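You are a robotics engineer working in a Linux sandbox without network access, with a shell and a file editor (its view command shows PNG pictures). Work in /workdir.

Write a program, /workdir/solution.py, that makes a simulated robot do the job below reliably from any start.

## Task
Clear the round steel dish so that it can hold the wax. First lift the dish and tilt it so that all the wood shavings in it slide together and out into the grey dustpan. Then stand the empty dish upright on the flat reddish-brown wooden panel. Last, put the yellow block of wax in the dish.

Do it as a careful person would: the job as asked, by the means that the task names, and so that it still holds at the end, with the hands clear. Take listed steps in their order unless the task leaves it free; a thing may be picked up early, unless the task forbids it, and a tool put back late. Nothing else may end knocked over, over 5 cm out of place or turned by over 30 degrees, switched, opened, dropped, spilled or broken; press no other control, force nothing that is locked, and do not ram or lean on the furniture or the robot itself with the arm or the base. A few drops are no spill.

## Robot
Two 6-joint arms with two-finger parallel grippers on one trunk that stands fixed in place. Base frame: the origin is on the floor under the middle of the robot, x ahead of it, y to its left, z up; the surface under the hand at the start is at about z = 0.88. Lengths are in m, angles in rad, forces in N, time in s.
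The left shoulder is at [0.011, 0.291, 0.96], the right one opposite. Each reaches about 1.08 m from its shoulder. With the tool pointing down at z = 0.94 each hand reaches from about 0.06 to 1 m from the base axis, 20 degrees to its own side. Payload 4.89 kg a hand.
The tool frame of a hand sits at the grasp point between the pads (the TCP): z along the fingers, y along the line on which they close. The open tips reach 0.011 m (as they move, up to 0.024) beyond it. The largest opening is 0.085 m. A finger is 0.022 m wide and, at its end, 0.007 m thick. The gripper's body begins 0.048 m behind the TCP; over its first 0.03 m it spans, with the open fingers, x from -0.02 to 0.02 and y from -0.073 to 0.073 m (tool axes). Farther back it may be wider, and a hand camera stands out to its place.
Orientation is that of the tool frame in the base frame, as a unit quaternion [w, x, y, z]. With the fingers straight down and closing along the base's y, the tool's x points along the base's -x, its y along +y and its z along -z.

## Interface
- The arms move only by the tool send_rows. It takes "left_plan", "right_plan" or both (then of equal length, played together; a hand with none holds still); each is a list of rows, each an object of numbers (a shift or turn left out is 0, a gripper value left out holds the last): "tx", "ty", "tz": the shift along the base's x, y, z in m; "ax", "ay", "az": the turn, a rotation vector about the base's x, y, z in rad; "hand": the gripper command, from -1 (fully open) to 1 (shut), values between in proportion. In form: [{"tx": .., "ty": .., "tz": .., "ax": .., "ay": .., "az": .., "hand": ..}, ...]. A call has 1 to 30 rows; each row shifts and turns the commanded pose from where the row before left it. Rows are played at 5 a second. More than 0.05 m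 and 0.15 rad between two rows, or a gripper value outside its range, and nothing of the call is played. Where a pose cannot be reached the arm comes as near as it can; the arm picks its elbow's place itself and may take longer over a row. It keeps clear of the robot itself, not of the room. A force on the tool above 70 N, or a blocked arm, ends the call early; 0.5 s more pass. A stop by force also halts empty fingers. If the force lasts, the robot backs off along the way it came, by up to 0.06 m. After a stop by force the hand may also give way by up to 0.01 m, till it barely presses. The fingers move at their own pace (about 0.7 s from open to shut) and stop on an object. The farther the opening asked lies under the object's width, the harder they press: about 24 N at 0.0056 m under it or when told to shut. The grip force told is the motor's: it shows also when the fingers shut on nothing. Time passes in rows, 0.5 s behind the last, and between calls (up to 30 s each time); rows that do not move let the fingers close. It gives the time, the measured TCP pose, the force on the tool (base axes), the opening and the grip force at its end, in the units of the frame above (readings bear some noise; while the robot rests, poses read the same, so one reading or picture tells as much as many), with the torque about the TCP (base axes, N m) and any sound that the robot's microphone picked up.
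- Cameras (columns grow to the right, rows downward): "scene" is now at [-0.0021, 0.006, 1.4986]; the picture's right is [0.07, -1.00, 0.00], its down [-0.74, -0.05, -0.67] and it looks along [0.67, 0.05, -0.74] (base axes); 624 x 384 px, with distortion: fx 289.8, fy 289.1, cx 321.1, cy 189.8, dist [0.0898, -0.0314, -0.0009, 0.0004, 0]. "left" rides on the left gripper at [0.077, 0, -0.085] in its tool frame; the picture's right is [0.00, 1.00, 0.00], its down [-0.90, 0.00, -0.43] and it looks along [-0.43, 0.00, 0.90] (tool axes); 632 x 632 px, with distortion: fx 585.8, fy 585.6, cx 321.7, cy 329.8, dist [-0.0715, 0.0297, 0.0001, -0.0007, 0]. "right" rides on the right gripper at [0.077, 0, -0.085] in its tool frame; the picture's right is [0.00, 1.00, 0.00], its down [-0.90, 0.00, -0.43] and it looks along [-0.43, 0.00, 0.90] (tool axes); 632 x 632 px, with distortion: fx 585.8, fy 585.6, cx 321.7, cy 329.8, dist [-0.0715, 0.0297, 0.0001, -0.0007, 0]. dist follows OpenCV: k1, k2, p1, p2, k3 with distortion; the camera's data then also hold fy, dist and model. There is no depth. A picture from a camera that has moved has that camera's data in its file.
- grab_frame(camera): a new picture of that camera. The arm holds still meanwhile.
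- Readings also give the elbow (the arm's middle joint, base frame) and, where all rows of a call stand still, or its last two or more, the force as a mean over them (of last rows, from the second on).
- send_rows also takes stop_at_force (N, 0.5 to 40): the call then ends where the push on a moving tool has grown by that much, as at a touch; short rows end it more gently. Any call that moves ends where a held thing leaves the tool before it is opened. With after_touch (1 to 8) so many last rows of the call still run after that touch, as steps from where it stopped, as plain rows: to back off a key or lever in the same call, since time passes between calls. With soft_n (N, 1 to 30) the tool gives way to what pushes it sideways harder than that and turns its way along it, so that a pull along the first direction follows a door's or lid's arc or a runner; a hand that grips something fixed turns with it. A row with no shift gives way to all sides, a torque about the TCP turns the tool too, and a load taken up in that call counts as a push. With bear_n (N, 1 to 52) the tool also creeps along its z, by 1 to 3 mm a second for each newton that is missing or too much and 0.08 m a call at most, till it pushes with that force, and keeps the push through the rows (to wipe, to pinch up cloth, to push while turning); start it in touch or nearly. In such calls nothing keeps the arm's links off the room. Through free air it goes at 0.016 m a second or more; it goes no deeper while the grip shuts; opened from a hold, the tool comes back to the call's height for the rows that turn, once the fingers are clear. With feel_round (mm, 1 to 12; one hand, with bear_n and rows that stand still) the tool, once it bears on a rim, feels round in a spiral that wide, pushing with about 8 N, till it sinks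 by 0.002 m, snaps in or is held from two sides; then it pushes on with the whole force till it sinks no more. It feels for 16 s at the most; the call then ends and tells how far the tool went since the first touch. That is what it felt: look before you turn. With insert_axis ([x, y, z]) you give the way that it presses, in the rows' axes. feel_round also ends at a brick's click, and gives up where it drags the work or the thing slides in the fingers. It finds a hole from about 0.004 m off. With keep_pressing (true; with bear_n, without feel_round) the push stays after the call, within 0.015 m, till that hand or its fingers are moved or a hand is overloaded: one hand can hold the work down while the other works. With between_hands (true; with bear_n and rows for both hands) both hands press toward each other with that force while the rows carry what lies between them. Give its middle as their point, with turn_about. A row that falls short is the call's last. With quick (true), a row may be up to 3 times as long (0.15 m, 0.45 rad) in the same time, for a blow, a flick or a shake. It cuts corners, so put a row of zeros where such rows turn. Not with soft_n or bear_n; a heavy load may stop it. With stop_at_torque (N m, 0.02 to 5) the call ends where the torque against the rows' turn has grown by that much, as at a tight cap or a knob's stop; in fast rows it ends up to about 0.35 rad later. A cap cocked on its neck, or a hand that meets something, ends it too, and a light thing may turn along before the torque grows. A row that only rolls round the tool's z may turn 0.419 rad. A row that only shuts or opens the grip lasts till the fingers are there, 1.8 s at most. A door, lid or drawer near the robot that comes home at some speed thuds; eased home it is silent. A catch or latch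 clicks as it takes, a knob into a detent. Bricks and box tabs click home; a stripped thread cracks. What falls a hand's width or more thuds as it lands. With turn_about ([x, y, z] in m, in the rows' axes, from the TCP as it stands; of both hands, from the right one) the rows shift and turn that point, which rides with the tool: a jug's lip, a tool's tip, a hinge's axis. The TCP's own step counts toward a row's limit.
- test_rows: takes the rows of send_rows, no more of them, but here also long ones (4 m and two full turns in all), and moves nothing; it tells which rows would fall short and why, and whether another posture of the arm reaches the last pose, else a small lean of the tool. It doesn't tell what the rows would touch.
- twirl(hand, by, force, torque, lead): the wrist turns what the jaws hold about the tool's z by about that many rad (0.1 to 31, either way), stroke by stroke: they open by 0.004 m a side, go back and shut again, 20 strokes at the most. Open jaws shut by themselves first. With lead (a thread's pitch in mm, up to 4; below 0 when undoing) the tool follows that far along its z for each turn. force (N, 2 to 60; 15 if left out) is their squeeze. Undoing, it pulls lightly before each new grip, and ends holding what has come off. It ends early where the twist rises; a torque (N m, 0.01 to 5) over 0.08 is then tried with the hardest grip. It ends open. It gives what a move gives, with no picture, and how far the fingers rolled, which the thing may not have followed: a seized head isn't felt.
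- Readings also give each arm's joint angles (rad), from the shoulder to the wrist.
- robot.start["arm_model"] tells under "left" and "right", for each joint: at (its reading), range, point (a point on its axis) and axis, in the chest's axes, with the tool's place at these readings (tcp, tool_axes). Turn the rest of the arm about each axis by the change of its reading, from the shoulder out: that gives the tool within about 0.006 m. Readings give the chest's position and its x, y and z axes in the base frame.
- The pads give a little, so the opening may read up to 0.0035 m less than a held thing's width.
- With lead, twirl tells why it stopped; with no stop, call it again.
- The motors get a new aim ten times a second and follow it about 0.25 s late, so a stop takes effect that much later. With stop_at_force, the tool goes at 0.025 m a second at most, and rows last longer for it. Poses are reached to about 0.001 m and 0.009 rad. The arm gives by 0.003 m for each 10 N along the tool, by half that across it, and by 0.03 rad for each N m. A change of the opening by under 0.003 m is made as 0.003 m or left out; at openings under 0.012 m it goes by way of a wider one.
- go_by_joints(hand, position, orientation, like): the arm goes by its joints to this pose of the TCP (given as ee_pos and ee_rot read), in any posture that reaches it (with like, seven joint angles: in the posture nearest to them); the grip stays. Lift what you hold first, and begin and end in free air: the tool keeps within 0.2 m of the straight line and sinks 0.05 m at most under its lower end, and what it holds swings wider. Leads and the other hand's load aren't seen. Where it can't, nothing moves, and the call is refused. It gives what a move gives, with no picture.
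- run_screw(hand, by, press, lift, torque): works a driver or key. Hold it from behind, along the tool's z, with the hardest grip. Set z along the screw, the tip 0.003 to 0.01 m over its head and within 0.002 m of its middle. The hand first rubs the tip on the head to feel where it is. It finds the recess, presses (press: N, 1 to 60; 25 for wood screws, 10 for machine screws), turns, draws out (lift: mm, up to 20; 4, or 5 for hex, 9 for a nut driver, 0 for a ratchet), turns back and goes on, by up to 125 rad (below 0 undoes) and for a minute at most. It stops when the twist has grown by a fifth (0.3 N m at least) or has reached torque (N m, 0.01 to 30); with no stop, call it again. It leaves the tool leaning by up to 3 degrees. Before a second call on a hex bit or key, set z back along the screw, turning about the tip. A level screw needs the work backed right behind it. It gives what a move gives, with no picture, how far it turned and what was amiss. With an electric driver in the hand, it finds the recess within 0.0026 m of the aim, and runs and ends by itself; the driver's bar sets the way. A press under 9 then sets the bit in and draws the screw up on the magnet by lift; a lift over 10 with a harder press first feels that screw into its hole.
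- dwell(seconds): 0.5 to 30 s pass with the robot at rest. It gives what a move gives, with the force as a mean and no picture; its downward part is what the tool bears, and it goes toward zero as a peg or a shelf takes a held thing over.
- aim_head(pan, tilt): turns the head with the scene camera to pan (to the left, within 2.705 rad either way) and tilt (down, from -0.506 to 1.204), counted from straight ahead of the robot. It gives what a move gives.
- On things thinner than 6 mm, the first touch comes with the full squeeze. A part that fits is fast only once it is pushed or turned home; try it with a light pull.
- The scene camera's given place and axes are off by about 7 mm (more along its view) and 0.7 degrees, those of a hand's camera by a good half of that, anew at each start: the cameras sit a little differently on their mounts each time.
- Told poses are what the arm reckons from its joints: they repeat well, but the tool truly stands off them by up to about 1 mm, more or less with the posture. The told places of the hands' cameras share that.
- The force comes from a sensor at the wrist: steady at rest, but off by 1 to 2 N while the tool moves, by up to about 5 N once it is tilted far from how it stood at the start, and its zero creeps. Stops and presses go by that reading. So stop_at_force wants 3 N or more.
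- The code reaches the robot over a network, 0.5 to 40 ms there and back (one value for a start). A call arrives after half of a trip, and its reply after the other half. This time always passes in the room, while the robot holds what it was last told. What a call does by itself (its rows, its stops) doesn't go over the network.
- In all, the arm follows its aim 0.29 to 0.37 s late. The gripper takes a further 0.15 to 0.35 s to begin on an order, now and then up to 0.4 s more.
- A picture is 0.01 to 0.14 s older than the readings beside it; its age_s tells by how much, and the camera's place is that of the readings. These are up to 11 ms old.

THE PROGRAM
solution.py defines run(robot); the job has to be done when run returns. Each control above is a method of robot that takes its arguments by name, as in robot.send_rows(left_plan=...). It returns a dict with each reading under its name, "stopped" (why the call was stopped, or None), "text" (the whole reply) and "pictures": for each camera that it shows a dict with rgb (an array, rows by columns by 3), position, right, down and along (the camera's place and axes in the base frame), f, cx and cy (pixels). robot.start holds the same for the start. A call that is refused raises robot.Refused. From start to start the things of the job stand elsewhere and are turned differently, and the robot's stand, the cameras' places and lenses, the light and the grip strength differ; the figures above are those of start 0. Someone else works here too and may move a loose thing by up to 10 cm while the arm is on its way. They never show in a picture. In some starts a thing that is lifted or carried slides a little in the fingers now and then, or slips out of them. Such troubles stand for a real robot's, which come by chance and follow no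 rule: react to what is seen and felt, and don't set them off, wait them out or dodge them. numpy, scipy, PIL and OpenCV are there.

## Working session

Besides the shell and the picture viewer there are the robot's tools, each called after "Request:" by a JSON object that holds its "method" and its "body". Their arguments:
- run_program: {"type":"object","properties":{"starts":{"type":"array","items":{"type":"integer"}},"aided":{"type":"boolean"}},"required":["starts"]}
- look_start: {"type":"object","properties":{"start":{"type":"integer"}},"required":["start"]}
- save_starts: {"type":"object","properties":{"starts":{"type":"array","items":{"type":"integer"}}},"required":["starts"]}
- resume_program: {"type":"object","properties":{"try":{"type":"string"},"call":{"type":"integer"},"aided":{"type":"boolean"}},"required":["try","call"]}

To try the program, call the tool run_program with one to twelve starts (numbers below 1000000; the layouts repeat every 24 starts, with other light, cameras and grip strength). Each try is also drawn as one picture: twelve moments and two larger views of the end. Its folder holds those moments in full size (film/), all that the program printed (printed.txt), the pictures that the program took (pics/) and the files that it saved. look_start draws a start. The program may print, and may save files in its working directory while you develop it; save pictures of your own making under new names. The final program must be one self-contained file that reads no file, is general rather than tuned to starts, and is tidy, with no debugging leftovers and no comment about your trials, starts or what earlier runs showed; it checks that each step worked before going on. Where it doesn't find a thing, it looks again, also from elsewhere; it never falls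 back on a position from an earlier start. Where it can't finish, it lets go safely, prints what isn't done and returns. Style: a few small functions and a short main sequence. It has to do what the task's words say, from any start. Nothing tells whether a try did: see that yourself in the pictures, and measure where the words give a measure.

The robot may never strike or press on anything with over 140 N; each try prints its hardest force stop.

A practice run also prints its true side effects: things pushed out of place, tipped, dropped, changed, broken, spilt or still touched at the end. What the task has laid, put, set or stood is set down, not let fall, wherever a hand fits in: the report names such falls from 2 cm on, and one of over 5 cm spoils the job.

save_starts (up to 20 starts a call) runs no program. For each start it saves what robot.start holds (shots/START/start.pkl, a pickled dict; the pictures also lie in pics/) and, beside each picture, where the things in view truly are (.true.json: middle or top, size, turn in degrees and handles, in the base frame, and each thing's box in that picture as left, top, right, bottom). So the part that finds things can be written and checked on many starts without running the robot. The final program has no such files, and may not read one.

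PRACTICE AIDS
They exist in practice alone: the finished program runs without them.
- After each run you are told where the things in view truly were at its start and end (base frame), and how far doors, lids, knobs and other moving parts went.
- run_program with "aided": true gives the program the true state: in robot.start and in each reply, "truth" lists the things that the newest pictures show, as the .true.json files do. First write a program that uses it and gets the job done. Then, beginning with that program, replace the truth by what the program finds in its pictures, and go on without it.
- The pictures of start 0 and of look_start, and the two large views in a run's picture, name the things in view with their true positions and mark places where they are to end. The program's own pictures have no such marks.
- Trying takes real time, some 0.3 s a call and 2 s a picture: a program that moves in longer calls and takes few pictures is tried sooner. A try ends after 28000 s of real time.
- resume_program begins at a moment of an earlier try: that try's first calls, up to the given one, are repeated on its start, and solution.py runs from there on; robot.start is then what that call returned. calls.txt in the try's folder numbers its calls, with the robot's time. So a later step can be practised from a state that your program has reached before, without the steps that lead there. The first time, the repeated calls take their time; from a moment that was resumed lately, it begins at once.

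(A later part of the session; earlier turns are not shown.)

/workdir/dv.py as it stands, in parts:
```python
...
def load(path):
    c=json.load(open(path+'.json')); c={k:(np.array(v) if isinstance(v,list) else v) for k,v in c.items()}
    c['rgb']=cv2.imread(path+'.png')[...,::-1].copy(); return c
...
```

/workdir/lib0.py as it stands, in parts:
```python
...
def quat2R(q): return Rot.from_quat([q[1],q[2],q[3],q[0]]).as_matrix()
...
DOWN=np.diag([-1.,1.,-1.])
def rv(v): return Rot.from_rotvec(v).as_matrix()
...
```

View /workdir/v.png

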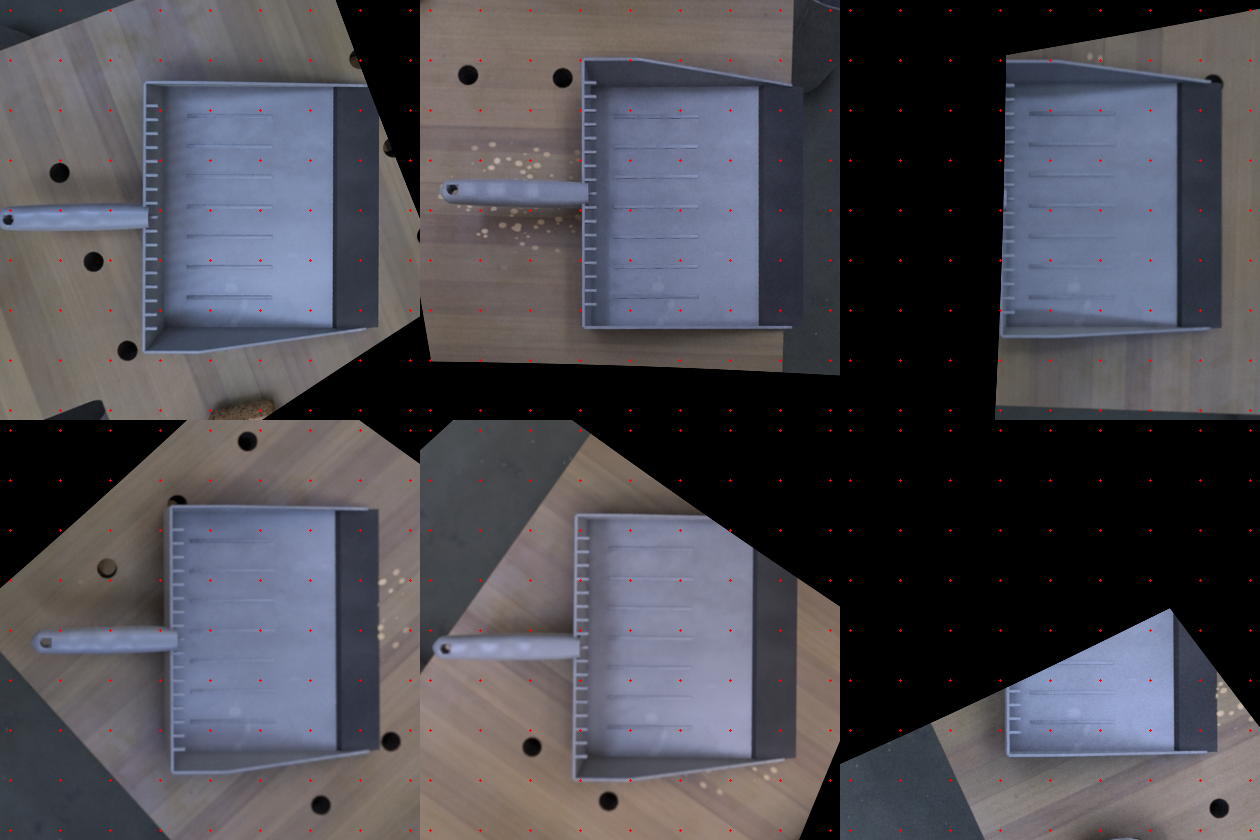

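```bash
cd /workdir; cat > kin.py <<'E'
import numpy as np
from scipy.spatial.transform import Rotation as Rot
def solve_arm(side, T):
    """Joint angles (elbow up) and wrist height for tool poses T[..., 4, 4]."""
    s = 1 if side=='right' else -1
    m = np.array([1, s, 1])
    x, z = T[..., :3, 0]*m, T[..., :3, 2]*m
    w = T[..., :3, 3]*m - 0.2421*z - [0.06, -0.42, 0.96]
    q1 = np.arctan2(w[...,1], w[...,0]) - np.arcsin(np.minimum(0.134/np.hypot(w[...,0], w[...,1]), 1))
    n = np.stack([-np.sin(q1), np.cos(q1), 0*q1], -1); u=np.stack([np.cos(q1), np.sin(q1), 0*q1], -1)
    f = np.cross(z, n); f /= np.linalg.norm(f, axis=-1, keepdims=True)
    w1 = w - 0.1*f
    r, h = (w1*u).sum(-1), w1[...,2]
    c = (r*r+h*h-0.425**2-0.392**2)/(2*0.425*0.392)
    q3 = np.arccos(np.clip(c,-1,1))
    q2 = np.arctan2(r,h)-np.arctan2(0.392*np.sin(q3), 0.425+0.392*np.cos(q3))
    q4 = q2+q3+np.arctan2(f[...,2], (f*u).sum(-1))
    q5 = np.arccos((z*n).sum(-1))
    q6 = np.arctan2((x*np.cross(z,f)).sum(-1)*-1, -(x*f).sum(-1))
    return np.stack([q1,q2,q3,q4,q5,q6],-1), h+0.96, np.hypot(r,h)
if __name__=='__main__':
    import pickle,re
    from lib0 import *
    for s in range(3):
        S=pickle.load(open(f'shots/{s}/start.pkl','rb'))
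        for side in ('left','right'):
            T=np.eye(4); T[:3,:3]=quat2R(S[side+'_ee_rot']); T[:3,3]=S[side+'_ee_pos']
            print(np.round(solve_arm(side,T)[0],3),S[side+'_joint angles'])
    T=np.eye(4); T[:3,:3]=rv([0,-1.3,0])@rv([0,0,np.pi/2])@DOWN; T[:3,3]=[0.661,-0.19,1.1]
    print(solve_arm('right',T),[0.244, 0.311, 0.0, 2.122, 3.732, 1.81, -1.517])
    m=S['arm_model']['right']; P=np.array(m['point']); print(np.linalg.norm(P[4]-P[3]),np.linalg.norm(np.array(m['tcp'])-P[5]), np.linalg.norm(P[6]-P[5]))
E
python3 kin.py
```

```text
[ 0.365 -0.227  1.385  1.156  1.57   0.367] [0.365, -0.227, 0.0, 1.386, 1.155, 1.571, 0.367]
[ 0.237 -0.136  1.404  1.268  1.571  0.239] [0.237, -0.136, 0.0, 1.403, 1.269, 1.571, 0.237]
[ 0.437 -0.166  1.406  1.241  1.567  0.437] [0.438, -0.168, 0.0, 1.405, 1.241, 1.567, 0.438]
[ 0.164 -0.213  1.481  1.268  1.571  0.166] [0.164, -0.213, 0.0, 1.482, 1.269, 1.571, 0.164]
[ 0.36  -0.031  1.443  1.414  1.571  0.358] [0.36, -0.031, 0.0, 1.443, 1.414, 1.571, 0.358]
[ 0.271 -0.109  1.413  1.305  1.571  0.271] [0.272, -0.108, 0.0, 1.414, 1.306, 1.571, 0.272]
(array([ 0.24485007,  0.30727511,  2.12117492,  3.72054349,  1.80655113,
       -1.50405743]), np.float64(1.0686201565071394), np.float64(0.40002760557314554)) [0.244, 0.311, 0.0, 2.122, 3.732, 1.81, -1.517]
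0.3920178822451853 0.26191574981279764 0.1414092641943943
```

```bash
cd /workdir; cat > t2.py <<'E'
from kin import *
import json
def things(s):
    th={}
    for c in ['scene','left','right']:
        for t in json.load(open(f'shots/{s}/pics/000_{c}.true.json'))['things']: th[t['name']]=t
    return th
def pose(p=(0,0,0),w=(0,0,0)):
    T=np.eye(4); T[:3,:3]=Rot.from_rotvec(w).as_matrix(); T[:3,3]=p; return T
DOWN=pose(w=[0,np.pi,0])
def pinch(lean,flip,al=np.radians(20)):
    # dish frame, grip at -x
    return pose([-0.048,0,0.04],[0,-al,0])@pose(w=[lean,0,0])@pose(w=[0,0,flip*np.pi/2])@DOWN@pose([0,0,-0.007])
if __name__=='__main__':
  Y=np.radians(np.arange(-180,180,5))
  for s in range(24):
    th=things(s); line=f'{s:2d} '
    for side in('left','right'):
        for leans in([0],[-.26,.26],[-.45,.45]):
            best=9
            for lean in leans:
                G=pinch(lean,1); r=[]
                for n,z in(('steel oil dish',0.88),('cherry panel',0.898)):
                    c=th[n]['centre']
                    r.append(solve_arm(side,np.array([pose([c[0],c[1],z],[0,0,y])@G for y in Y]))[2].min())
                best=min(best,max(r))
            line+=f' {best:.3f}'
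        r=[solve_arm(side,pose(th[n]['centre'][:2]+[0.91])@DOWN)[2] for n in('beeswax block','cherry panel')]
        line+=f' wax {max(r):.3f} |'
    print(line)
E
python3 t2.py
```

```text
 0  0.795 0.782 0.763 wax 0.744 | 0.832 0.820 0.800 wax 0.961 |
 1  0.769 0.756 0.736 wax 0.779 | 0.748 0.735 0.715 wax 0.876 |
 2  0.797 0.785 0.765 wax 0.820 | 0.730 0.717 0.697 wax 0.954 |
 3  0.789 0.776 0.757 wax 0.775 | 0.790 0.778 0.758 wax 0.919 |
 4  0.782 0.770 0.750 wax 0.759 | 0.769 0.757 0.737 wax 0.898 |
 5  0.641 0.628 0.607 wax 0.686 | 0.801 0.788 0.768 wax 0.929 |
 6  0.477 0.463 0.439 wax 0.604 | 0.565 0.552 0.530 wax 0.503 |
 7  0.841 0.829 0.810 wax 0.782 | 0.708 0.695 0.675 wax 0.837 |
 8  0.885 0.872 0.854 wax 0.698 | 0.826 0.814 0.794 wax 0.955 |
 9  0.806 0.794 0.774 wax 0.799 | 0.755 0.743 0.722 wax 0.884 |
10  0.859 0.847 0.828 wax 0.775 | 0.692 0.679 0.658 wax 0.931 |
11  0.887 0.875 0.857 wax 0.831 | 0.762 0.749 0.729 wax 0.890 |
12  0.683 0.670 0.650 wax 0.768 | 0.734 0.721 0.700 wax 0.862 |
13  0.891 0.878 0.860 wax 0.912 | 0.702 0.689 0.668 wax 0.830 |
14  0.614 0.601 0.580 wax 0.751 | 0.845 0.833 0.813 wax 0.974 |
15  0.675 0.662 0.642 wax 0.725 | 0.772 0.759 0.739 wax 0.901 |
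16  0.739 0.726 0.706 wax 0.752 | 0.558 0.544 0.522 wax 0.903 |
17  0.793 0.781 0.761 wax 0.739 | 0.880 0.868 0.848 wax 1.009 |
18  0.787 0.774 0.755 wax 0.807 | 0.862 0.850 0.830 wax 0.991 |
19  0.834 0.822 0.803 wax 0.762 | 0.662 0.649 0.629 wax 0.763 |
20  0.627 0.614 0.594 wax 0.744 | 0.891 0.879 0.859 wax 1.020 |
21  0.738 0.725 0.705 wax 0.740 | 0.757 0.744 0.724 wax 0.885 |
22  0.877 0.865 0.846 wax 0.758 | 0.738 0.725 0.705 wax 0.866 |
23  0.734 0.722 0.702 wax 0.732 | 0.826 0.813 0.794 wax 0.954 |
```

```bash
cd /workdir; cat > motion.py <<'E'
import numpy as np
import cv2
from scipy.spatial.transform import Rotation

BENCH = 0.88
PANEL_TOP = BENCH + 0.018
CARRY = BENCH + 0.085
RIM_R, RIM_H, WALL_SLOPE = 0.0485, 0.040, 0.35
OPENING = 0.085
SIDES = {"right": 1, "left": -1}
YAWS = np.radians(np.arange(-180, 180, 5))


def pose(place=(0, 0, 0), turn=(0, 0, 0)):
    matrix = np.eye(4)
    matrix[:3, :3] = Rotation.from_rotvec(turn).as_matrix()
    matrix[:3, 3] = place
    return matrix


def upright(xy, z, yaw=0.0):
    return pose([xy[0], xy[1], z], [0, 0, yaw])


def turn_between(start, end):
    return Rotation.from_matrix(end[:3, :3] @ start[:3, :3].T).as_rotvec()


DOWN = pose(turn=[0, np.pi, 0])


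def posture(side, tools):
    mirror = np.array([1, SIDES[side], 1])
    x, z = tools[..., :3, 0] * mirror, tools[..., :3, 2] * mirror
    centre = tools[..., :3, 3] * mirror - 0.242 * z - [0.06, -0.42, 0.96]
    radius = np.hypot(centre[..., 0], centre[..., 1])
    pan = np.arctan2(centre[..., 1], centre[..., 0]) - np.arcsin(np.minimum(0.134 / radius, 1))
    ahead = np.stack([np.cos(pan), np.sin(pan), 0 * pan], -1)
    link = np.cross(z, np.cross([0, 0, 1], ahead))
    bend = np.linalg.norm(link, axis=-1)
    link = link / bend[..., None]
    wrist = centre - 0.1 * link
    out, up = (wrist * ahead).sum(-1), wrist[..., 2]
    roll = np.arctan2((x * np.cross(link, z)).sum(-1), -(x * link).sum(-1))
    return dict(stretch=np.hypot(out, up), out=out, height=up + 0.96, bend=bend, roll=roll)


def margin(side, tools):
    """Room to the arm's limits, in metres of reach or alike; below zero is out."""
    arm = posture(side, np.asarray(tools))
    return np.min([0.808 - arm["stretch"], arm["out"] - 0.22, arm["height"] - (BENCH + 0.16),
                   0.15 * (arm["bend"] - 0.4), 0.1 * (2.85 - abs(arm["roll"]))], axis=0)


class Hand:
    def __init__(self, robot, side):
        self.robot, self.side = robot, side
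        self.read(robot.start)

    def read(self, reply):
        w, x, y, z = reply[self.side + "_ee_rot"]
        self.pose = pose(reply[self.side + "_ee_pos"], Rotation.from_quat([x, y, z, w]).as_rotvec())
        self.width = reply[self.side + "_width"]
        self.reply = reply
        return reply["stopped"]

    def send(self, rows, **options):
        for first in range(0, len(rows), 30):
            stopped = self.read(self.robot.send_rows(**{self.side + "_plan": rows[first:first + 30]}, **options))
            if stopped:
                print('STOP', stopped)
                return stopped
        return None

    def follow(self, targets, step=0.04, swing=0.12, **options):
        rows, last = [], self.pose
        for target in targets:
            shift, turn = target[:3, 3] - last[:3, 3], turn_between(last, target)
            count = int(max(np.linalg.norm(shift) / step, np.linalg.norm(turn) / swing)) + 1
            rows += [dict(zip(("tx", "ty", "tz", "ax", "ay", "az"), (np.r_[shift, turn] / count).tolist()))] * count
            last = target
        r = self.send(rows, **options)
        print(f"t={self.reply['t']:.1f}", self.side, np.round(last[:3,3],3), 'err', np.round(self.pose[:3,3]-last[:3,3],4), np.round(turn_between(last,self.pose),3), 'F', self.reply[self.side+'_force'], self.reply[self.side+'_ft_torque'], 'w', self.width, self.reply[self.side+'_grip_force'], self.reply[self.side+'_joint angles'])
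        return r

    def grip(self, width):
        self.send([{"hand": float(np.clip(1 - 2 * width / OPENING, -1, 1))}])
        print('grip', width, self.width, self.reply[self.side+'_grip_force'], self.reply[self.side+'_force'])


def pinch(lean, flip, depth=0.017):
    """Tool pose in the dish's frame; the tool leans toward +x."""
    tool = (pose([-RIM_R + 0.001, 0, RIM_H], [0, -WALL_SLOPE, 0]) @ pose(turn=[lean, 0, 0])
            @ pose(turn=[0, 0, flip * np.pi / 2]) @ DOWN @ pose([0, 0, depth - 0.024]))
    return pose(turn=[0, 0, -np.arctan2(tool[1, 2], tool[0, 2])]) @ tool


def tilted(spot, yaw, tilt, lip=0.04):
    height = np.interp(tilt, [0, 0.5, 1.2], [CARRY + RIM_H, CARRY + RIM_H - 0.005, BENCH + lip])
    return upright(spot, height, yaw) @ pose(turn=[0, tilt, 0]) @ pose([-RIM_R, 0, -RIM_H])
E
cat > body.py <<'E'
def tr(rep,name): return [t for t in rep['truth'] if t['name']==name]
def wrap(a): return (a+np.pi)%(2*np.pi)-np.pi
def park(h):
    h.follow([pose([0.36,-0.56*SIDES[h.side],1.27])@DOWN])
def show(rep):
    pan=tr(rep,'dustpan')[0]; a=np.radians(pan['yaw']); M=np.array([[np.cos(a),np.sin(a)],[-np.sin(a),np.cos(a)]])
    print('   shav(pan frame)',[(np.round(M@(np.array(t['centre'][:2])-pan['centre'][:2]),3).tolist(),t['centre'][2]) for t in tr(rep,'wood shaving')], 'dish',[(t['centre'],t['tilt']) for t in tr(rep,'steel oil dish')])
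def run(robot):
    S=robot.start
    hands={s:Hand(robot,s) for s in SIDES}
    for h in hands.values(): park(h)
    f=robot.grab_frame(camera='scene')
    dish=np.array(tr(f,'steel oil dish')[0]['centre'][:2]); panel=np.array(tr(f,'cherry panel')[0]['centre'][:2])
    pan=tr(f,'dustpan')[0]; pyaw=np.radians(pan['yaw']); pu=np.array([np.cos(pyaw),np.sin(pyaw)]); tray=np.array(pan['centre'][:2])+0.035*pu
    best=None
    for side in SIDES:
        for lean in (0,-0.25,0.25,-0.45,0.45):
            for flip in (1,-1):
                G=pinch(lean,flip)
                m1=margin(side,[upright(dish,BENCH,y)@G for y in YAWS]); m3=margin(side,[upright(panel,PANEL_TOP,y)@G for y in YAWS])
                m2=margin(side,[[tilted(tray,y,t)@G for t in (0,0.7,1.4,2.0)] for y in YAWS]).min(1)
                c2=np.minimum(m2,0.02)-0.005*np.cos(YAWS-pyaw)
                sc=min(m1.max(),m3.max(),m2.max(),0.03)-0.02*abs(lean)
                if best is None or sc>best[0]: best=(sc,side,lean,flip,YAWS[m1.argmax()],YAWS[c2.argmax()],YAWS[m3.argmax()])
    print(best,'panyaw',pyaw); sc,side,lean,flip,y1,y2,y3=best
    G=pinch(lean,flip); h=hands[side]
    h.grip(0.024)
    g=upright(dish,BENCH,y1)@G
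    h.follow([g@pose([0,0,-0.12])])
    f=robot.grab_frame(camera=side); d=tr(f,'steel oil dish')
    if d: dish=np.array(d[0]['centre'][:2]); g=upright(dish,BENCH,y1)@G
    h.follow([g@pose([0,0,-0.04])])
    h.follow([g],step=0.005,stop_at_force=5)
    robot.grab_frame(camera=side)
    h.grip(0)
    show(robot.grab_frame(camera=side))
    back=-g[:3,2]*(CARRY-BENCH)/-g[2,2]
    h.follow([pose(back)@g],step=0.012)
    show(robot.grab_frame(camera=side))
    spot=tray-0.015*np.array([np.cos(y2),np.sin(y2)])
    h.follow([tilted(spot,y2,0)@G],step=0.03)
    for ts in ([0.25,0.5,0.7,0.9],[1.05,1.2],[1.4],[1.6],[1.8],[2.0]):
        h.follow([tilted(spot,y2,t)@G for t in ts],swing=0.06)
        show(h.reply)
    show(robot.grab_frame(camera=side)); show(robot.grab_frame(camera='scene'))
    h.follow([pose([0,0,0.03])@tilted(spot,y2,t)@G for t in (2.0,1.6,1.2,0.8,0.4,0)])
    show(robot.grab_frame(camera=side))
    g=upright(panel,PANEL_TOP,y3)@G
    h.follow([pose(-g[:3,2]*0.08)@g],step=0.03)
    h.follow([pose([0,0,0.012])@g],step=0.015)
    h.follow([pose([0,0,-0.006])@g],step=0.002,stop_at_force=3)
    show(robot.grab_frame(camera=side))
    h.grip(0.02)
    h.follow([h.pose@pose([0,0,-0.1])],step=0.02)
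    show(robot.grab_frame(camera=side))
    park(h)
E
cat motion.py body.py > solution.py
```

```text
(no output)
```

Request:
{"method": "run_program", "body": {"starts": [15,3], "aided": true}}

```text
start 15: the program ran to its end; ended at 56 s after 32 calls; force stops 0; side effects: none; picture: runs/004_start15/film.png
truly, at the start (base frame, m): steel oil dish middle [0.741, -0.16, 0.9], turned 176.0 degrees; dustpan middle [0.416, -0.121, 0.912], turned 74.0 degrees; wood shaving middle [0.725, -0.153, 0.896], turned 177.0 degrees; wood shaving middle [0.755, -0.158, 0.893], turned 178.0 degrees; wood shaving middle [0.739, -0.187, 0.895], turned 176.0 degrees; cherry panel middle [0.837, 0.192, 0.889], turned -25.0 degrees; beeswax block middle [0.702, -0.036, 0.891], turned 157.0 degrees; sanding block middle [0.51, 0.16, 0.895], turned -100.0 degrees
truly, at the end (base frame, m): steel oil dish middle [0.838, 0.192, 0.918], turned -122.0 degrees; dustpan middle [0.416, -0.121, 0.912], turned 74.0 degrees; wood shaving middle [0.423, -0.14, 0.893], turned 30.0 degrees; wood shaving middle [0.397, -0.107, 0.89], turned 72.0 degrees; wood shaving middle [0.461, -0.13, 0.892], turned -88.0 degrees; cherry panel middle [0.837, 0.192, 0.889], turned -25.0 degrees; beeswax block middle [0.702, -0.036, 0.891], turned 157.0 degrees; short pine board middle [0.323, 0.47, 0.89], turned 180.0 degrees; diamond sharpening stone middle [0.5, 0.45, 0.893], turned -179.0 degrees
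   1.014] err [-0.0006  0.0001  0.001 ] [ 0.004 -0.001  0.007] F [-1.2, -1.9, -1.0] [0.03, 0.08, -0.21] w 0.0053 30.4 [-0.066, 0.293, 0.0, 1.894, 0.852, 0.522, -1.367]
   shav(pan frame) [([-0.011, -0.012], 0.893), ([0.008, 0.022], 0.89), ([0.032, 0.007], 0.933)] dish [([0.417, -0.07, 0.971], 99)]
t=34.3 right [ 0.439 -0.116  1.007] err [-0.0001 -0.0001  0.0003] [-0.001  0.004 -0.004] F [-0.8, -2.2, -0.9] [-0.03, 0.12, -0.18] w 0.0053 30.7 [-0.103, 0.456, 0.0, 1.826, 0.555, 0.541, -1.7]
   shav(pan frame) [([-0.016, -0.012], 0.893), ([0.008, 0.022], 0.89), ([0.004, -0.046], 0.892)] dish [([0.421, -0.079, 0.97], 110)]
   shav(pan frame) [([-0.016, -0.012], 0.893), ([0.008, 0.022], 0.89), ([0.004, -0.046], 0.892)] dish [([0.421, -0.079, 0.97], 110)]
   shav(pan frame) [([-0.016, -0.012], 0.893), ([0.008, 0.022], 0.89)] dish [([0.421, -0.079, 0.97], 110)]
t=39.3 right [0.378 0.015 1.042] err [ 0.0006  0.0002 -0.0001] [ 0.004 -0.    -0.002] F [0.4, -0.1, -0.4] [0.09, 0.07, -0.03] w 0.0053 31.2 [0.833, 0.208, 0.0, 1.602, 1.672, 1.89, 0.419]
   shav(pan frame) [([-0.016, -0.012], 0.893), ([0.008, 0.022], 0.89)] dish [([0.4, -0.031, 1.018], 4)]
t=43.2 right [0.778 0.142 1.02 ] err [-0.0005 -0.0005 -0.0009] [ 0.001 -0.007  0.006] F [-0.3, -0.5, -1.2] [0.09, -0.06, -0.06] w 0.005 30.3 [0.499, 0.89, 0.0, 0.721, 1.96, 1.503, -1.765]
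t=44.9 right [0.799 0.16  0.957] err [ 0.0005 -0.0007  0.0005] [-0.    -0.002 -0.005] F [-0.5, -0.2, -0.2] [0.02, -0.03, -0.09] w 0.005 30.2 [0.506, 1.014, 0.0, 0.644, 2.004, 1.508, -1.749]
STOP stopped in row 10 (right hand): the force on the tool changed by as much as was asked; the commanded pose now lies on the row's line, as far along as the tool got
t=47.4 right [0.799 0.16  0.939] err [-0.0001  0.0007  0.0055] [0.001 0.003 0.001] F [-0.5, -0.2, 0.4] [0.09, -0.03, -0.01] w 0.005 29.8 [0.504, 1.023, 0.0, 0.658, 2.023, 1.503, -1.752]
   shav(pan frame) [([-0.016, -0.012], 0.893), ([0.008, 0.022], 0.89)] dish [([0.838, 0.193, 0.921], 4)]
grip 0.02 0.0201 0.1 [-0.4, -0.1, 0.0]
t=50.7 right [0.773 0.138 1.038] err [ 0.0005 -0.0002 -0.0003] [0. 0. 0.] F [-0.2, 0.0, -0.8] [0.07, -0.02, -0.08] w 0.0201 0.1 [0.496, 0.874, 0.0, 0.7, 1.915, 1.499, -1.761]
   shav(pan frame) [([-0.016, -0.012], 0.893), ([0.008, 0.022], 0.89)] dish [([0.838, 0.192, 0.918], 0)]
t=55.8 right [ 0.36 -0.56  1.27] err [-0.0011  0.0012  0.0004] [ 0.002 -0.006  0.002] F [-0.1, -0.1, 0.2] [0.03, 0.0, -0.01] w 0.0201 0.1 [-0.859, -0.382, 0.0, 1.539, 1.159, 1.564, -0.86]

start 3: the program ran to its end; ended at 57 s after 32 calls; force stops 0; side effects: none; picture: runs/004_start3/film.png
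truly, at the start (base frame, m): steel oil dish middle [0.892, -0.152, 0.9], turned -3.0 degrees; dustpan middle [0.431, -0.21, 0.912], turned 2.0 degrees; wood shaving middle [0.907, -0.16, 0.896], turned -3.0 degrees; wood shaving middle [0.878, -0.155, 0.893], turned -1.0 degrees; wood shaving middle [0.894, -0.126, 0.895], turned -3.0 degrees; cherry panel middle [0.882, 0.163, 0.889], turned 176.0 degrees; beeswax block middle [0.807, 0.005, 0.891], turned -5.0 degrees; sanding block middle [0.51, 0.06, 0.895], turned -100.0 degrees
truly, at the end (base frame, m): steel oil dish middle [0.882, 0.163, 0.918], turned -12.0 degrees; dustpan middle [0.431, -0.21, 0.912], turned 2.0 degrees; wood shaving middle [0.45, -0.261, 0.892], turned 122.0 degrees; wood shaving middle [0.445, -0.237, 0.893], turned 24.0 degrees; wood shaving middle [0.491, -0.281, 0.893], turned 155.0 degrees; cherry panel middle [0.882, 0.163, 0.889], turned 176.0 degrees; beeswax block middle [0.807, 0.005, 0.891], turned -5.0 degrees; short pine board middle [0.323, 0.37, 0.89], turned 180.0 degrees; chip breaker screwdriver middle [0.527, 0.723, 0.89], turned -172.0 degrees; felt polishing block middle [0.58, 0.615, 0.893], turned 180.0 degrees
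truly, parts that move: short jack plane depth wheel turns from -120 (shut) to 240 (open) degrees: 60 at the start, 60 to 60 on the way, 60 at the end
44, 0.237, 0.0, 1.951, 1.011, 0.552, -0.634]
   shav(pan frame) [([0.017, -0.052], 0.892), ([0.013, -0.027], 0.893), ([0.057, -0.073], 0.893)] dish [([0.463, -0.19, 0.967], 98)]
t=35.4 right [ 0.499 -0.231  0.999] err [-0.0004 -0.0003  0.0003] [0.007 0.001 0.003] F [2.7, 3.8, -1.9] [0.12, 0.01, 0.55] w 0.0056 35.0 [-0.384, 0.407, 0.0, 1.869, 0.688, 0.562, -0.99]
   shav(pan frame) [([0.017, -0.052], 0.892), ([0.013, -0.027], 0.893), ([0.057, -0.073], 0.893)] dish [([0.465, -0.201, 0.968], 110)]
   shav(pan frame) [([0.017, -0.052], 0.892), ([0.013, -0.027], 0.893), ([0.057, -0.073], 0.893)] dish [([0.465, -0.201, 0.968], 110)]
   shav(pan frame) [([0.017, -0.052], 0.892), ([0.013, -0.027], 0.893), ([0.057, -0.073], 0.893)] dish [([0.465, -0.201, 0.968], 110)]
t=40.2 right [ 0.476 -0.101  1.041] err [ 0.0006 -0.0004 -0.0006] [ 0.002 -0.003  0.003] F [0.6, -0.8, -0.3] [0.12, 0.06, -0.07] w 0.0056 34.3 [0.574, 0.195, 0.0, 1.628, 1.655, 1.962, 1.025]
   shav(pan frame) [([0.017, -0.052], 0.892), ([0.013, -0.027], 0.893), ([0.057, -0.073], 0.893)] dish [([0.458, -0.148, 1.02], 6)]
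t=44.6 right [0.813 0.124 1.017] err [-0.      0.0005  0.0014] [-0.002 -0.001 -0.002] F [0.4, -0.7, -1.6] [0.15, 0.06, 0.05] w 0.0056 34.7 [0.436, 0.918, 0.0, 0.696, 2.005, 1.398, -1.375]
t=46.2 right [0.834 0.15  0.956] err [ 0.0001 -0.      0.0003] [ 0.005 -0.005 -0.004] F [0.8, -0.3, -1.3] [0.07, 0.12, 0.05] w 0.0056 34.9 [0.452, 1.052, 0.0, 0.602, 2.056, 1.401, -1.358]
STOP stopped in row 10 (right hand): the force on the tool changed by as much as was asked; the commanded pose now lies on the row's line, as far along as the tool got
t=48.7 right [0.834 0.15  0.938] err [-0.     -0.      0.0051] [-0.004 -0.004 -0.004] F [1.8, -0.1, 0.5] [0.02, 0.27, 0.11] w 0.0056 35.1 [0.454, 1.061, 0.0, 0.616, 2.073, 1.408, -1.36]
   shav(pan frame) [([0.017, -0.052], 0.892), ([0.013, -0.027], 0.893), ([0.057, -0.073], 0.893)] dish [([0.883, 0.165, 0.922], 6)]
grip 0.02 0.0201 0.0 [1.4, 0.2, -0.5]
t=51.7 right [0.807 0.119 1.035] err [ 0.0001 -0.0003 -0.0005] [ 0.002  0.006 -0.   ] F [1.2, -0.3, -0.8] [0.07, 0.16, 0.07] w 0.0201 0.0 [0.433, 0.887, 0.0, 0.716, 1.99, 1.396, -1.377]
   shav(pan frame) [([0.017, -0.052], 0.892), ([0.013, -0.027], 0.893), ([0.057, -0.073], 0.893)] dish [([0.882, 0.163, 0.918], 0)]
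t=56.7 right [ 0.36 -0.56  1.27] err [-0.0008  0.0013 -0.0003] [ 0.006 -0.006  0.006] F [0.9, 0.4, 0.0] [-0.06, 0.18, -0.03] w 0.0201 0.1 [-0.859, -0.382, 0.0, 1.541, 1.159, 1.562, -0.864]
```

```bash
cd /workdir; cut -c1-230 runs/004_start15/printed.txt | head -34; echo; cut -c1-230 runs/004_start3/printed.txt | head -30; ls runs/004_start15/pics; cat > mont.py <<'E'
import sys,cv2,glob,numpy as np
fs=sys.argv[1:]
ims=[]
for f in fs:
    im=cv2.imread(f); s=420/max(im.shape[:2]) if len(fs)>4 else 632/max(im.shape[:2]); n=420 if len(fs)>4 else 632
    im=cv2.resize(im,None,fx=s,fy=s,interpolation=cv2.INTER_AREA); c=np.zeros((n,n,3),np.uint8); c[:im.shape[0],:im.shape[1]]=im
    cv2.putText(c,f.split('/')[1][-10:]+' '+f.split('/')[-1][:-4] if '/' in f else f,(3,14),0,0.5,(0,255,255),1); ims.append(c)
k=3 if len(fs)>4 else 2
while len(ims)%k: ims.append(np.zeros_like(ims[0]))
cv2.imwrite('v.png',np.vstack([np.hstack(ims[i:i+k]) for i in range(0,len(ims),k)]))
E
python3 mont.py $(ls runs/004_start15/pics/*.png | tail -n +5)
```

```text
t=2.8 right [ 0.36 -0.56  1.27] err [0.0001 0.0006 0.0006] [ 0.004 -0.002  0.   ] F [0.2, 0.3, 0.2] [-0.03, 0.02, 0.01] w 0.0851 0.1 [-0.855, -0.377, 0.0, 1.534, 1.155, 1.567, -0.853]
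t=5.7 left [0.36 0.56 1.27] err [ 0.0002 -0.0001 -0.0001] [-0.004  0.    -0.002] F [0.7, -1.1, 0.5] [0.17, 0.09, -0.01] w 0.0851 0.0 [-0.855, -0.377, 0.0, 1.536, 1.157, 1.567, -0.857]
(0.03, 'right', 0, 1, np.float64(-0.4363323129985824), np.float64(-1.1344640137963142), np.float64(0.6981317007977318)) panyaw 1.2915436464758039
grip 0.024 0.0241 0.1 [0.5, 0.0, -0.1]
t=11.6 right [ 0.658 -0.122  1.039] err [ 0.0003  0.0004 -0.0003] [-0.001  0.001  0.   ] F [0.0, -0.7, -0.3] [0.13, -0.03, -0.01] w 0.0241 0.0 [0.351, 0.328, 0.0, 1.555, 2.135, 1.819, -0.815]
t=12.8 right [ 0.683 -0.133  0.964] err [ 0.0003 -0.0001  0.0006] [-0.001  0.001  0.   ] F [-0.3, -0.1, -0.5] [0.07, -0.05, -0.04] w 0.0238 0.0 [0.319, 0.429, 0.0, 1.618, 2.307, 1.81, -0.846]
t=15.3 right [ 0.696 -0.139  0.927] err [0.0004 0.0003 0.0004] [-0.001  0.001  0.   ] F [0.2, 0.1, -0.3] [0.04, -0.01, -0.05] w 0.0238 0.2 [0.305, 0.492, 0.0, 1.634, 2.388, 1.806, -0.86]
grip 0 0.0053 31.0 [0.2, 0.0, 0.0]
   shav(pan frame) [([0.054, -0.309], 0.898), ([0.06, -0.34], 0.898), ([0.028, -0.335], 0.9)] dish [([0.743, -0.161, 0.904], 4)]
t=19.0 right [ 0.668 -0.126  1.012] err [-0.0006 -0.0005 -0.0003] [ 0.003 -0.001 -0.   ] F [0.0, 0.0, -1.8] [0.05, -0.03, -0.05] w 0.0053 31.1 [0.337, 0.36, 0.0, 1.59, 2.206, 1.808, -0.827]
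   shav(pan frame) [([0.058, -0.278], 0.982), ([0.063, -0.308], 0.982), ([0.032, -0.304], 0.984)] dish [([0.713, -0.149, 0.988], 4)]
t=21.9 right [0.378 0.015 1.012] err [ 0.0001 -0.     -0.0005] [0.003 0.004 0.001] F [0.9, -0.1, -1.1] [0.07, 0.1, -0.05] w 0.0053 30.5 [0.833, 0.227, 0.0, 1.658, 1.747, 1.888, 0.415]
t=26.2 right [ 0.396 -0.023  1.035] err [0.001  0.0008 0.0008] [-0.006 -0.001  0.002] F [-0.7, 0.0, -0.3] [-0.06, -0.06, -0.03] w 0.0053 30.8 [0.349, -0.009, 0.0, 1.934, 1.869, 1.028, -0.105]
   shav(pan frame) [([0.078, 0.037], 0.975), ([0.075, 0.024], 0.961), ([0.059, 0.045], 0.965)] dish [([0.402, -0.036, 0.982], 47)]
t=28.1 right [ 0.407 -0.047  1.014] err [-0.0003 -0.0004 -0.0004] [ 0.    -0.    -0.005] F [-0.6, 0.1, -0.5] [-0.06, 0.0, -0.04] w 0.0053 31.0 [0.168, 0.021, 0.0, 2.035, 1.768, 0.759, -0.387]
   shav(pan frame) [([0.072, 0.033], 0.951), ([0.073, 0.023], 0.934), ([0.054, 0.041], 0.937)] dish [([0.405, -0.045, 0.958], 64)]
t=29.6 right [ 0.415 -0.064  1.018] err [0.0001 0.0003 0.0002] [-0.003  0.001  0.003] F [-0.3, -0.7, -0.8] [0.04, 0.03, -0.04] w 0.0053 30.8 [0.072, 0.065, 0.0, 2.018, 1.527, 0.63, -0.653]
   shav(pan frame) [([0.067, 0.028], 0.957), ([0.07, 0.02], 0.94), ([0.052, 0.038], 0.943)] dish [([0.409, -0.052, 0.964], 76)]
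t=31.1 right [ 0.423 -0.082  1.018] err [ 0.0005  0.0002 -0.0005] [ 0.004 -0.003 -0.004] F [-1.4, -1.1, -0.9] [0.03, 0.01, -0.19] w 0.0053 30.9 [-0.01, 0.154, 0.0, 1.976, 1.215, 0.538, -0.993]
   shav(pan frame) [([-0.011, -0.012], 0.893), ([0.048, 0.006], 0.93), ([0.049, 0.025], 0.939)] dish [([0.414, -0.06, 0.967], 87)]
t=32.8 right [ 0.431 -0.1    1.014] err [-0.0006  0.0001  0.001 ] [ 0.004 -0.001  0.007] F [-1.2, -1.9, -1.0] [0.03, 0.08, -0.21] w 0.0053 30.4 [-0.066, 0.293, 0.0, 1.894, 0.852, 0.522, -1.367]
   shav(pan frame) [([-0.011, -0.012], 0.893), ([0.008, 0.022], 0.89), ([0.032, 0.007], 0.933)] dish [([0.417, -0.07, 0.971], 99)]
t=34.3 right [ 0.439 -0.116  1.007] err [-0.0001 -0.0001  0.0003] [-0.001  0.004 -0.004] F [-0.8, -2.2, -0.9] [-0.03, 0.12, -0.18] w 0.0053 30.7 [-0.103, 0.456, 0.0, 1.826, 0.555, 0.541, -1.7]
   shav(pan frame) [([-0.016, -0.012], 0.893), ([0.008, 0.022], 0.89), ([0.004, -0.046], 0.892)] dish [([0.421, -0.079, 0.97], 110)]
   shav(pan frame) [([-0.016, -0.012], 0.893), ([0.008, 0.022], 0.89), ([0.004, -0.046], 0.892)] dish [([0.421, -0.079, 0.97], 110)]
   shav(pan frame) [([-0.016, -0.012], 0.893), ([0.008, 0.022], 0.89)] dish [([0.421, -0.079, 0.97], 110)]
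t=39.3 right [0.378 0.015 1.042] err [ 0.0006  0.0002 -0.0001] [ 0.004 -0.    -0.002] F [0.4, -0.1, -0.4] [0.09, 0.07, -0.03] w 0.0053 31.2 [0.833, 0.208, 0.0, 1.602, 1.672, 1.89, 0.419]
   shav(pan frame) [([-0.016, -0.012], 0.893), ([0.008, 0.022], 0.89)] dish [([0.4, -0.031, 1.018], 4)]
t=43.2 right [0.778 0.142 1.02 ] err [-0.0005 -0.0005 -0.0009] [ 0.001 -0.007  0.006] F [-0.3, -0.5, -1.2] [0.09, -0.06, -0.06] w 0.005 30.3 [0.499, 0.89, 0.0, 0.721, 1.96, 1.503, -1.765]
t=44.9 right [0.799 0.16  0.957] err [ 0.0005 -0.0007  0.0005] [-0.    -0.002 -0.005] F [-0.5, -0.2, -0.2] [0.02, -0.03, -0.09] w 0.005 30.2 [0.506, 1.014, 0.0, 0.644, 2.004, 1.508, -1.749]
STOP stopped in row 10 (right hand): the force on the tool changed by as much as was asked; the commanded pose now lies on the row's line, as far along as the tool got
t=47.4 right [0.799 0.16  0.939] err [-0.0001  0.0007  0.0055] [0.001 0.003 0.001] F [-0.5, -0.2, 0.4] [0.09, -0.03, -0.01] w 0.005 29.8 [0.504, 1.023, 0.0, 0.658, 2.023, 1.503, -1.752]
   shav(pan frame) [([-0.016, -0.012], 0.893), ([0.008, 0.022], 0.89)] dish [([0.838, 0.193, 0.921], 4)]
grip 0.02 0.0201 0.1 [-0.4, -0.1, 0.0]

t=2.5 right [ 0.36 -0.56  1.27] err [-0.0004  0.0014  0.0003] [ 0.004 -0.004  0.   ] F [0.4, 0.2, 0.3] [-0.03, 0.1, -0.01] w 0.0853 0.1 [-0.855, -0.38, 0.0, 1.538, 1.157, 1.566, -0.855]
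t=5.4 left [0.36 0.56 1.27] err [-0.0001  0.0002 -0.0005] [-0.004  0.    -0.002] F [-0.2, -1.1, 0.2] [0.14, -0.04, 0.0] w 0.0853 0.1 [-0.857, -0.375, 0.0, 1.536, 1.157, 1.567, -0.859]
(np.float64(0.023884371228944826), 'right', 0.25, 1, np.float64(1.0471975511965976), np.float64(-1.3962634015954636), np.float64(0.8726646259971648)) panyaw 0.03490658503988659
grip 0.024 0.0236 0.0 [0.2, 1.0, 0.2]
t=11.8 right [ 0.822 -0.216  1.036] err [0.0002 0.001  0.    ] [ 0.001 -0.002 -0.001] F [0.4, 0.0, -0.6] [0.05, 0.07, 0.04] w 0.0236 0.0 [-0.024, 0.567, 0.0, 1.22, 2.004, 1.196, -2.004]
t=12.8 right [ 0.839 -0.188  0.963] err [ 0.0006 -0.0002  0.0002] [ 0.001  0.    -0.   ] F [1.1, -0.5, -0.5] [0.1, 0.16, 0.11] w 0.0236 0.0 [0.016, 0.674, 0.0, 1.237, 2.14, 1.206, -1.965]
t=15.2 right [ 0.847 -0.173  0.926] err [ 0.0005 -0.0001 -0.0004] [ 0.001  0.    -0.   ] F [1.4, -0.3, -0.6] [0.08, 0.18, 0.1] w 0.0236 0.1 [0.035, 0.733, 0.0, 1.239, 2.208, 1.211, -1.944]
grip 0 0.0056 34.6 [0.9, 0.0, -0.6]
   shav(pan frame) [([0.479, 0.039], 0.901), ([0.451, 0.042], 0.896), ([0.466, 0.071], 0.9)] dish [([0.892, -0.15, 0.905], 6)]
t=18.8 right [ 0.828 -0.207  1.011] err [-0.0001 -0.0006  0.0001] [0.002 0.002 0.   ] F [1.9, 0.3, -1.7] [0.02, 0.27, 0.1] w 0.0056 35.0 [-0.012, 0.599, 0.0, 1.232, 2.049, 1.201, -1.991]
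   shav(pan frame) [([0.457, 0.006], 0.986), ([0.43, 0.009], 0.982), ([0.446, 0.037], 0.986)] dish [([0.873, -0.184, 0.99], 6)]
t=23.8 right [ 0.476 -0.101  1.011] err [0.0008 0.0011 0.0006] [ 0.006  0.001 -0.005] F [0.6, -0.4, 0.2] [0.11, 0.08, -0.09] w 0.0056 35.0 [0.574, 0.22, 0.0, 1.676, 1.719, 1.957, 1.035]
t=28.0 right [ 0.483 -0.139  1.028] err [-0.0001  0.      0.0002] [-0.004 -0.006  0.002] F [1.0, 1.7, -0.8] [-0.2, 0.13, 0.11] w 0.0056 34.8 [0.087, -0.031, 0.0, 1.957, 1.885, 1.103, 0.496]
   shav(pan frame) [([0.02, 0.042], 0.964), ([0.043, 0.064], 0.977), ([0.045, 0.045], 0.961)] dish [([0.458, -0.155, 0.982], 47)]
t=29.8 right [ 0.487 -0.163  1.006] err [ 0.0007 -0.0001  0.0002] [0.    0.002 0.004] F [2.1, 2.7, -0.8] [-0.28, 0.21, 0.31] w 0.0056 35.1 [-0.096, 0.005, 0.0, 2.044, 1.789, 0.833, 0.222]
   shav(pan frame) [([0.022, 0.029], 0.936), ([0.042, 0.052], 0.951), ([0.045, 0.038], 0.934)] dish [([0.46, -0.164, 0.958], 65)]
t=31.2 right [ 0.49  -0.18   1.009] err [-0.0005 -0.0002 -0.0008] [ 0.002  0.003 -0.001] F [2.5, 2.1, -0.6] [-0.19, 0.19, 0.39] w 0.0056 34.8 [-0.201, 0.04, 0.0, 2.044, 1.588, 0.693, -0.014]
   shav(pan frame) [([0.022, 0.025], 0.938), ([0.032, 0.041], 0.951), ([0.045, 0.034], 0.937)] dish [([0.461, -0.173, 0.962], 76)]
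t=32.6 right [ 0.493 -0.198  1.009] err [ 0.0006 -0.0001  0.0002] [-0.    -0.005  0.002] F [2.4, 2.8, -1.4] [-0.11, 0.14, 0.41] w 0.0056 35.5 [-0.283, 0.119, 0.0, 2.005, 1.316, 0.597, -0.312]
   shav(pan frame) [([0.031, -0.042], 0.896), ([0.023, -0.023], 0.896), ([0.061, -0.069], 0.894)] dish [([0.463, -0.181, 0.966], 87)]
t=34.0 right [ 0.496 -0.215  1.006] err [-0.0009  0.0009 -0.0003] [-0.004  0.003 -0.003] F [2.4, 3.4, -1.4] [-0.06, 0.05, 0.46] w 0.0056 34.9 [-0.344, 0.237, 0.0, 1.951, 1.011, 0.552, -0.634]
   shav(pan frame) [([0.017, -0.052], 0.892), ([0.013, -0.027], 0.893), ([0.057, -0.073], 0.893)] dish [([0.463, -0.19, 0.967], 98)]
t=35.4 right [ 0.499 -0.231  0.999] err [-0.0004 -0.0003  0.0003] [0.007 0.001 0.003] F [2.7, 3.8, -1.9] [0.12, 0.01, 0.55] w 0.0056 35.0 [-0.384, 0.407, 0.0, 1.869, 0.688, 0.562, -0.99]
   shav(pan frame) [([0.017, -0.052], 0.892), ([0.013, -0.027], 0.893), ([0.057, -0.073], 0.893)] dish [([0.465, -0.201, 0.968], 110)]
   shav(pan frame) [([0.017, -0.052], 0.892), ([0.013, -0.027], 0.893), ([0.057, -0.073], 0.893)] dish [([0.465, -0.201, 0.968], 110)]
   shav(pan frame) [([0.017, -0.052], 0.892), ([0.013, -0.027], 0.893), ([0.057, -0.073], 0.893)] dish [([0.465, -0.201, 0.968], 110)]
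t=40.2 right [ 0.476 -0.101  1.041] err [ 0.0006 -0.0004 -0.0006] [ 0.002 -0.003  0.003] F [0.6, -0.8, -0.3] [0.12, 0.06, -0.07] w 0.0056 34.3 [0.574, 0.195, 0.0, 1.628, 1.655, 1.962, 1.025]
   shav(pan frame) [([0.017, -0.052], 0.892), ([0.013, -0.027], 0.893), ([0.057, -0.073], 0.893)] dish [([0.458, -0.148, 1.02], 6)]
t=44.6 right [0.813 0.124 1.017] err [-0.      0.0005  0.0014] [-0.002 -0.001 -0.002] F [0.4, -0.7, -1.6] [0.15, 0.06, 0.05] w 0.0056 34.7 [0.436, 0.918, 0.0, 0.696, 2.005, 1.398, -1.375]
t=46.2 right [0.834 0.15  0.956] err [ 0.0001 -0.      0.0003] [ 0.005 -0.005 -0.004] F [0.8, -0.3, -1.3] [0.07, 0.12, 0.05] w 0.0056 34.9 [0.452, 1.052, 0.0, 0.602, 2.056, 1.401, -1.358]
000_left.json
000_left.png
000_right.json
000_right.png
000_scene.json
000_scene.png
004_scene.json
004_scene.png
008_right.json
008_right.png
011_right.json
011_right.png
013_right.json
013_right.png
016_right.json
016_right.png
027_right.json
027_right.png
028_scene.json
028_scene.png
030_right.json
030_right.png
035_right.json
035_right.png
039_right.json
039_right.png
```

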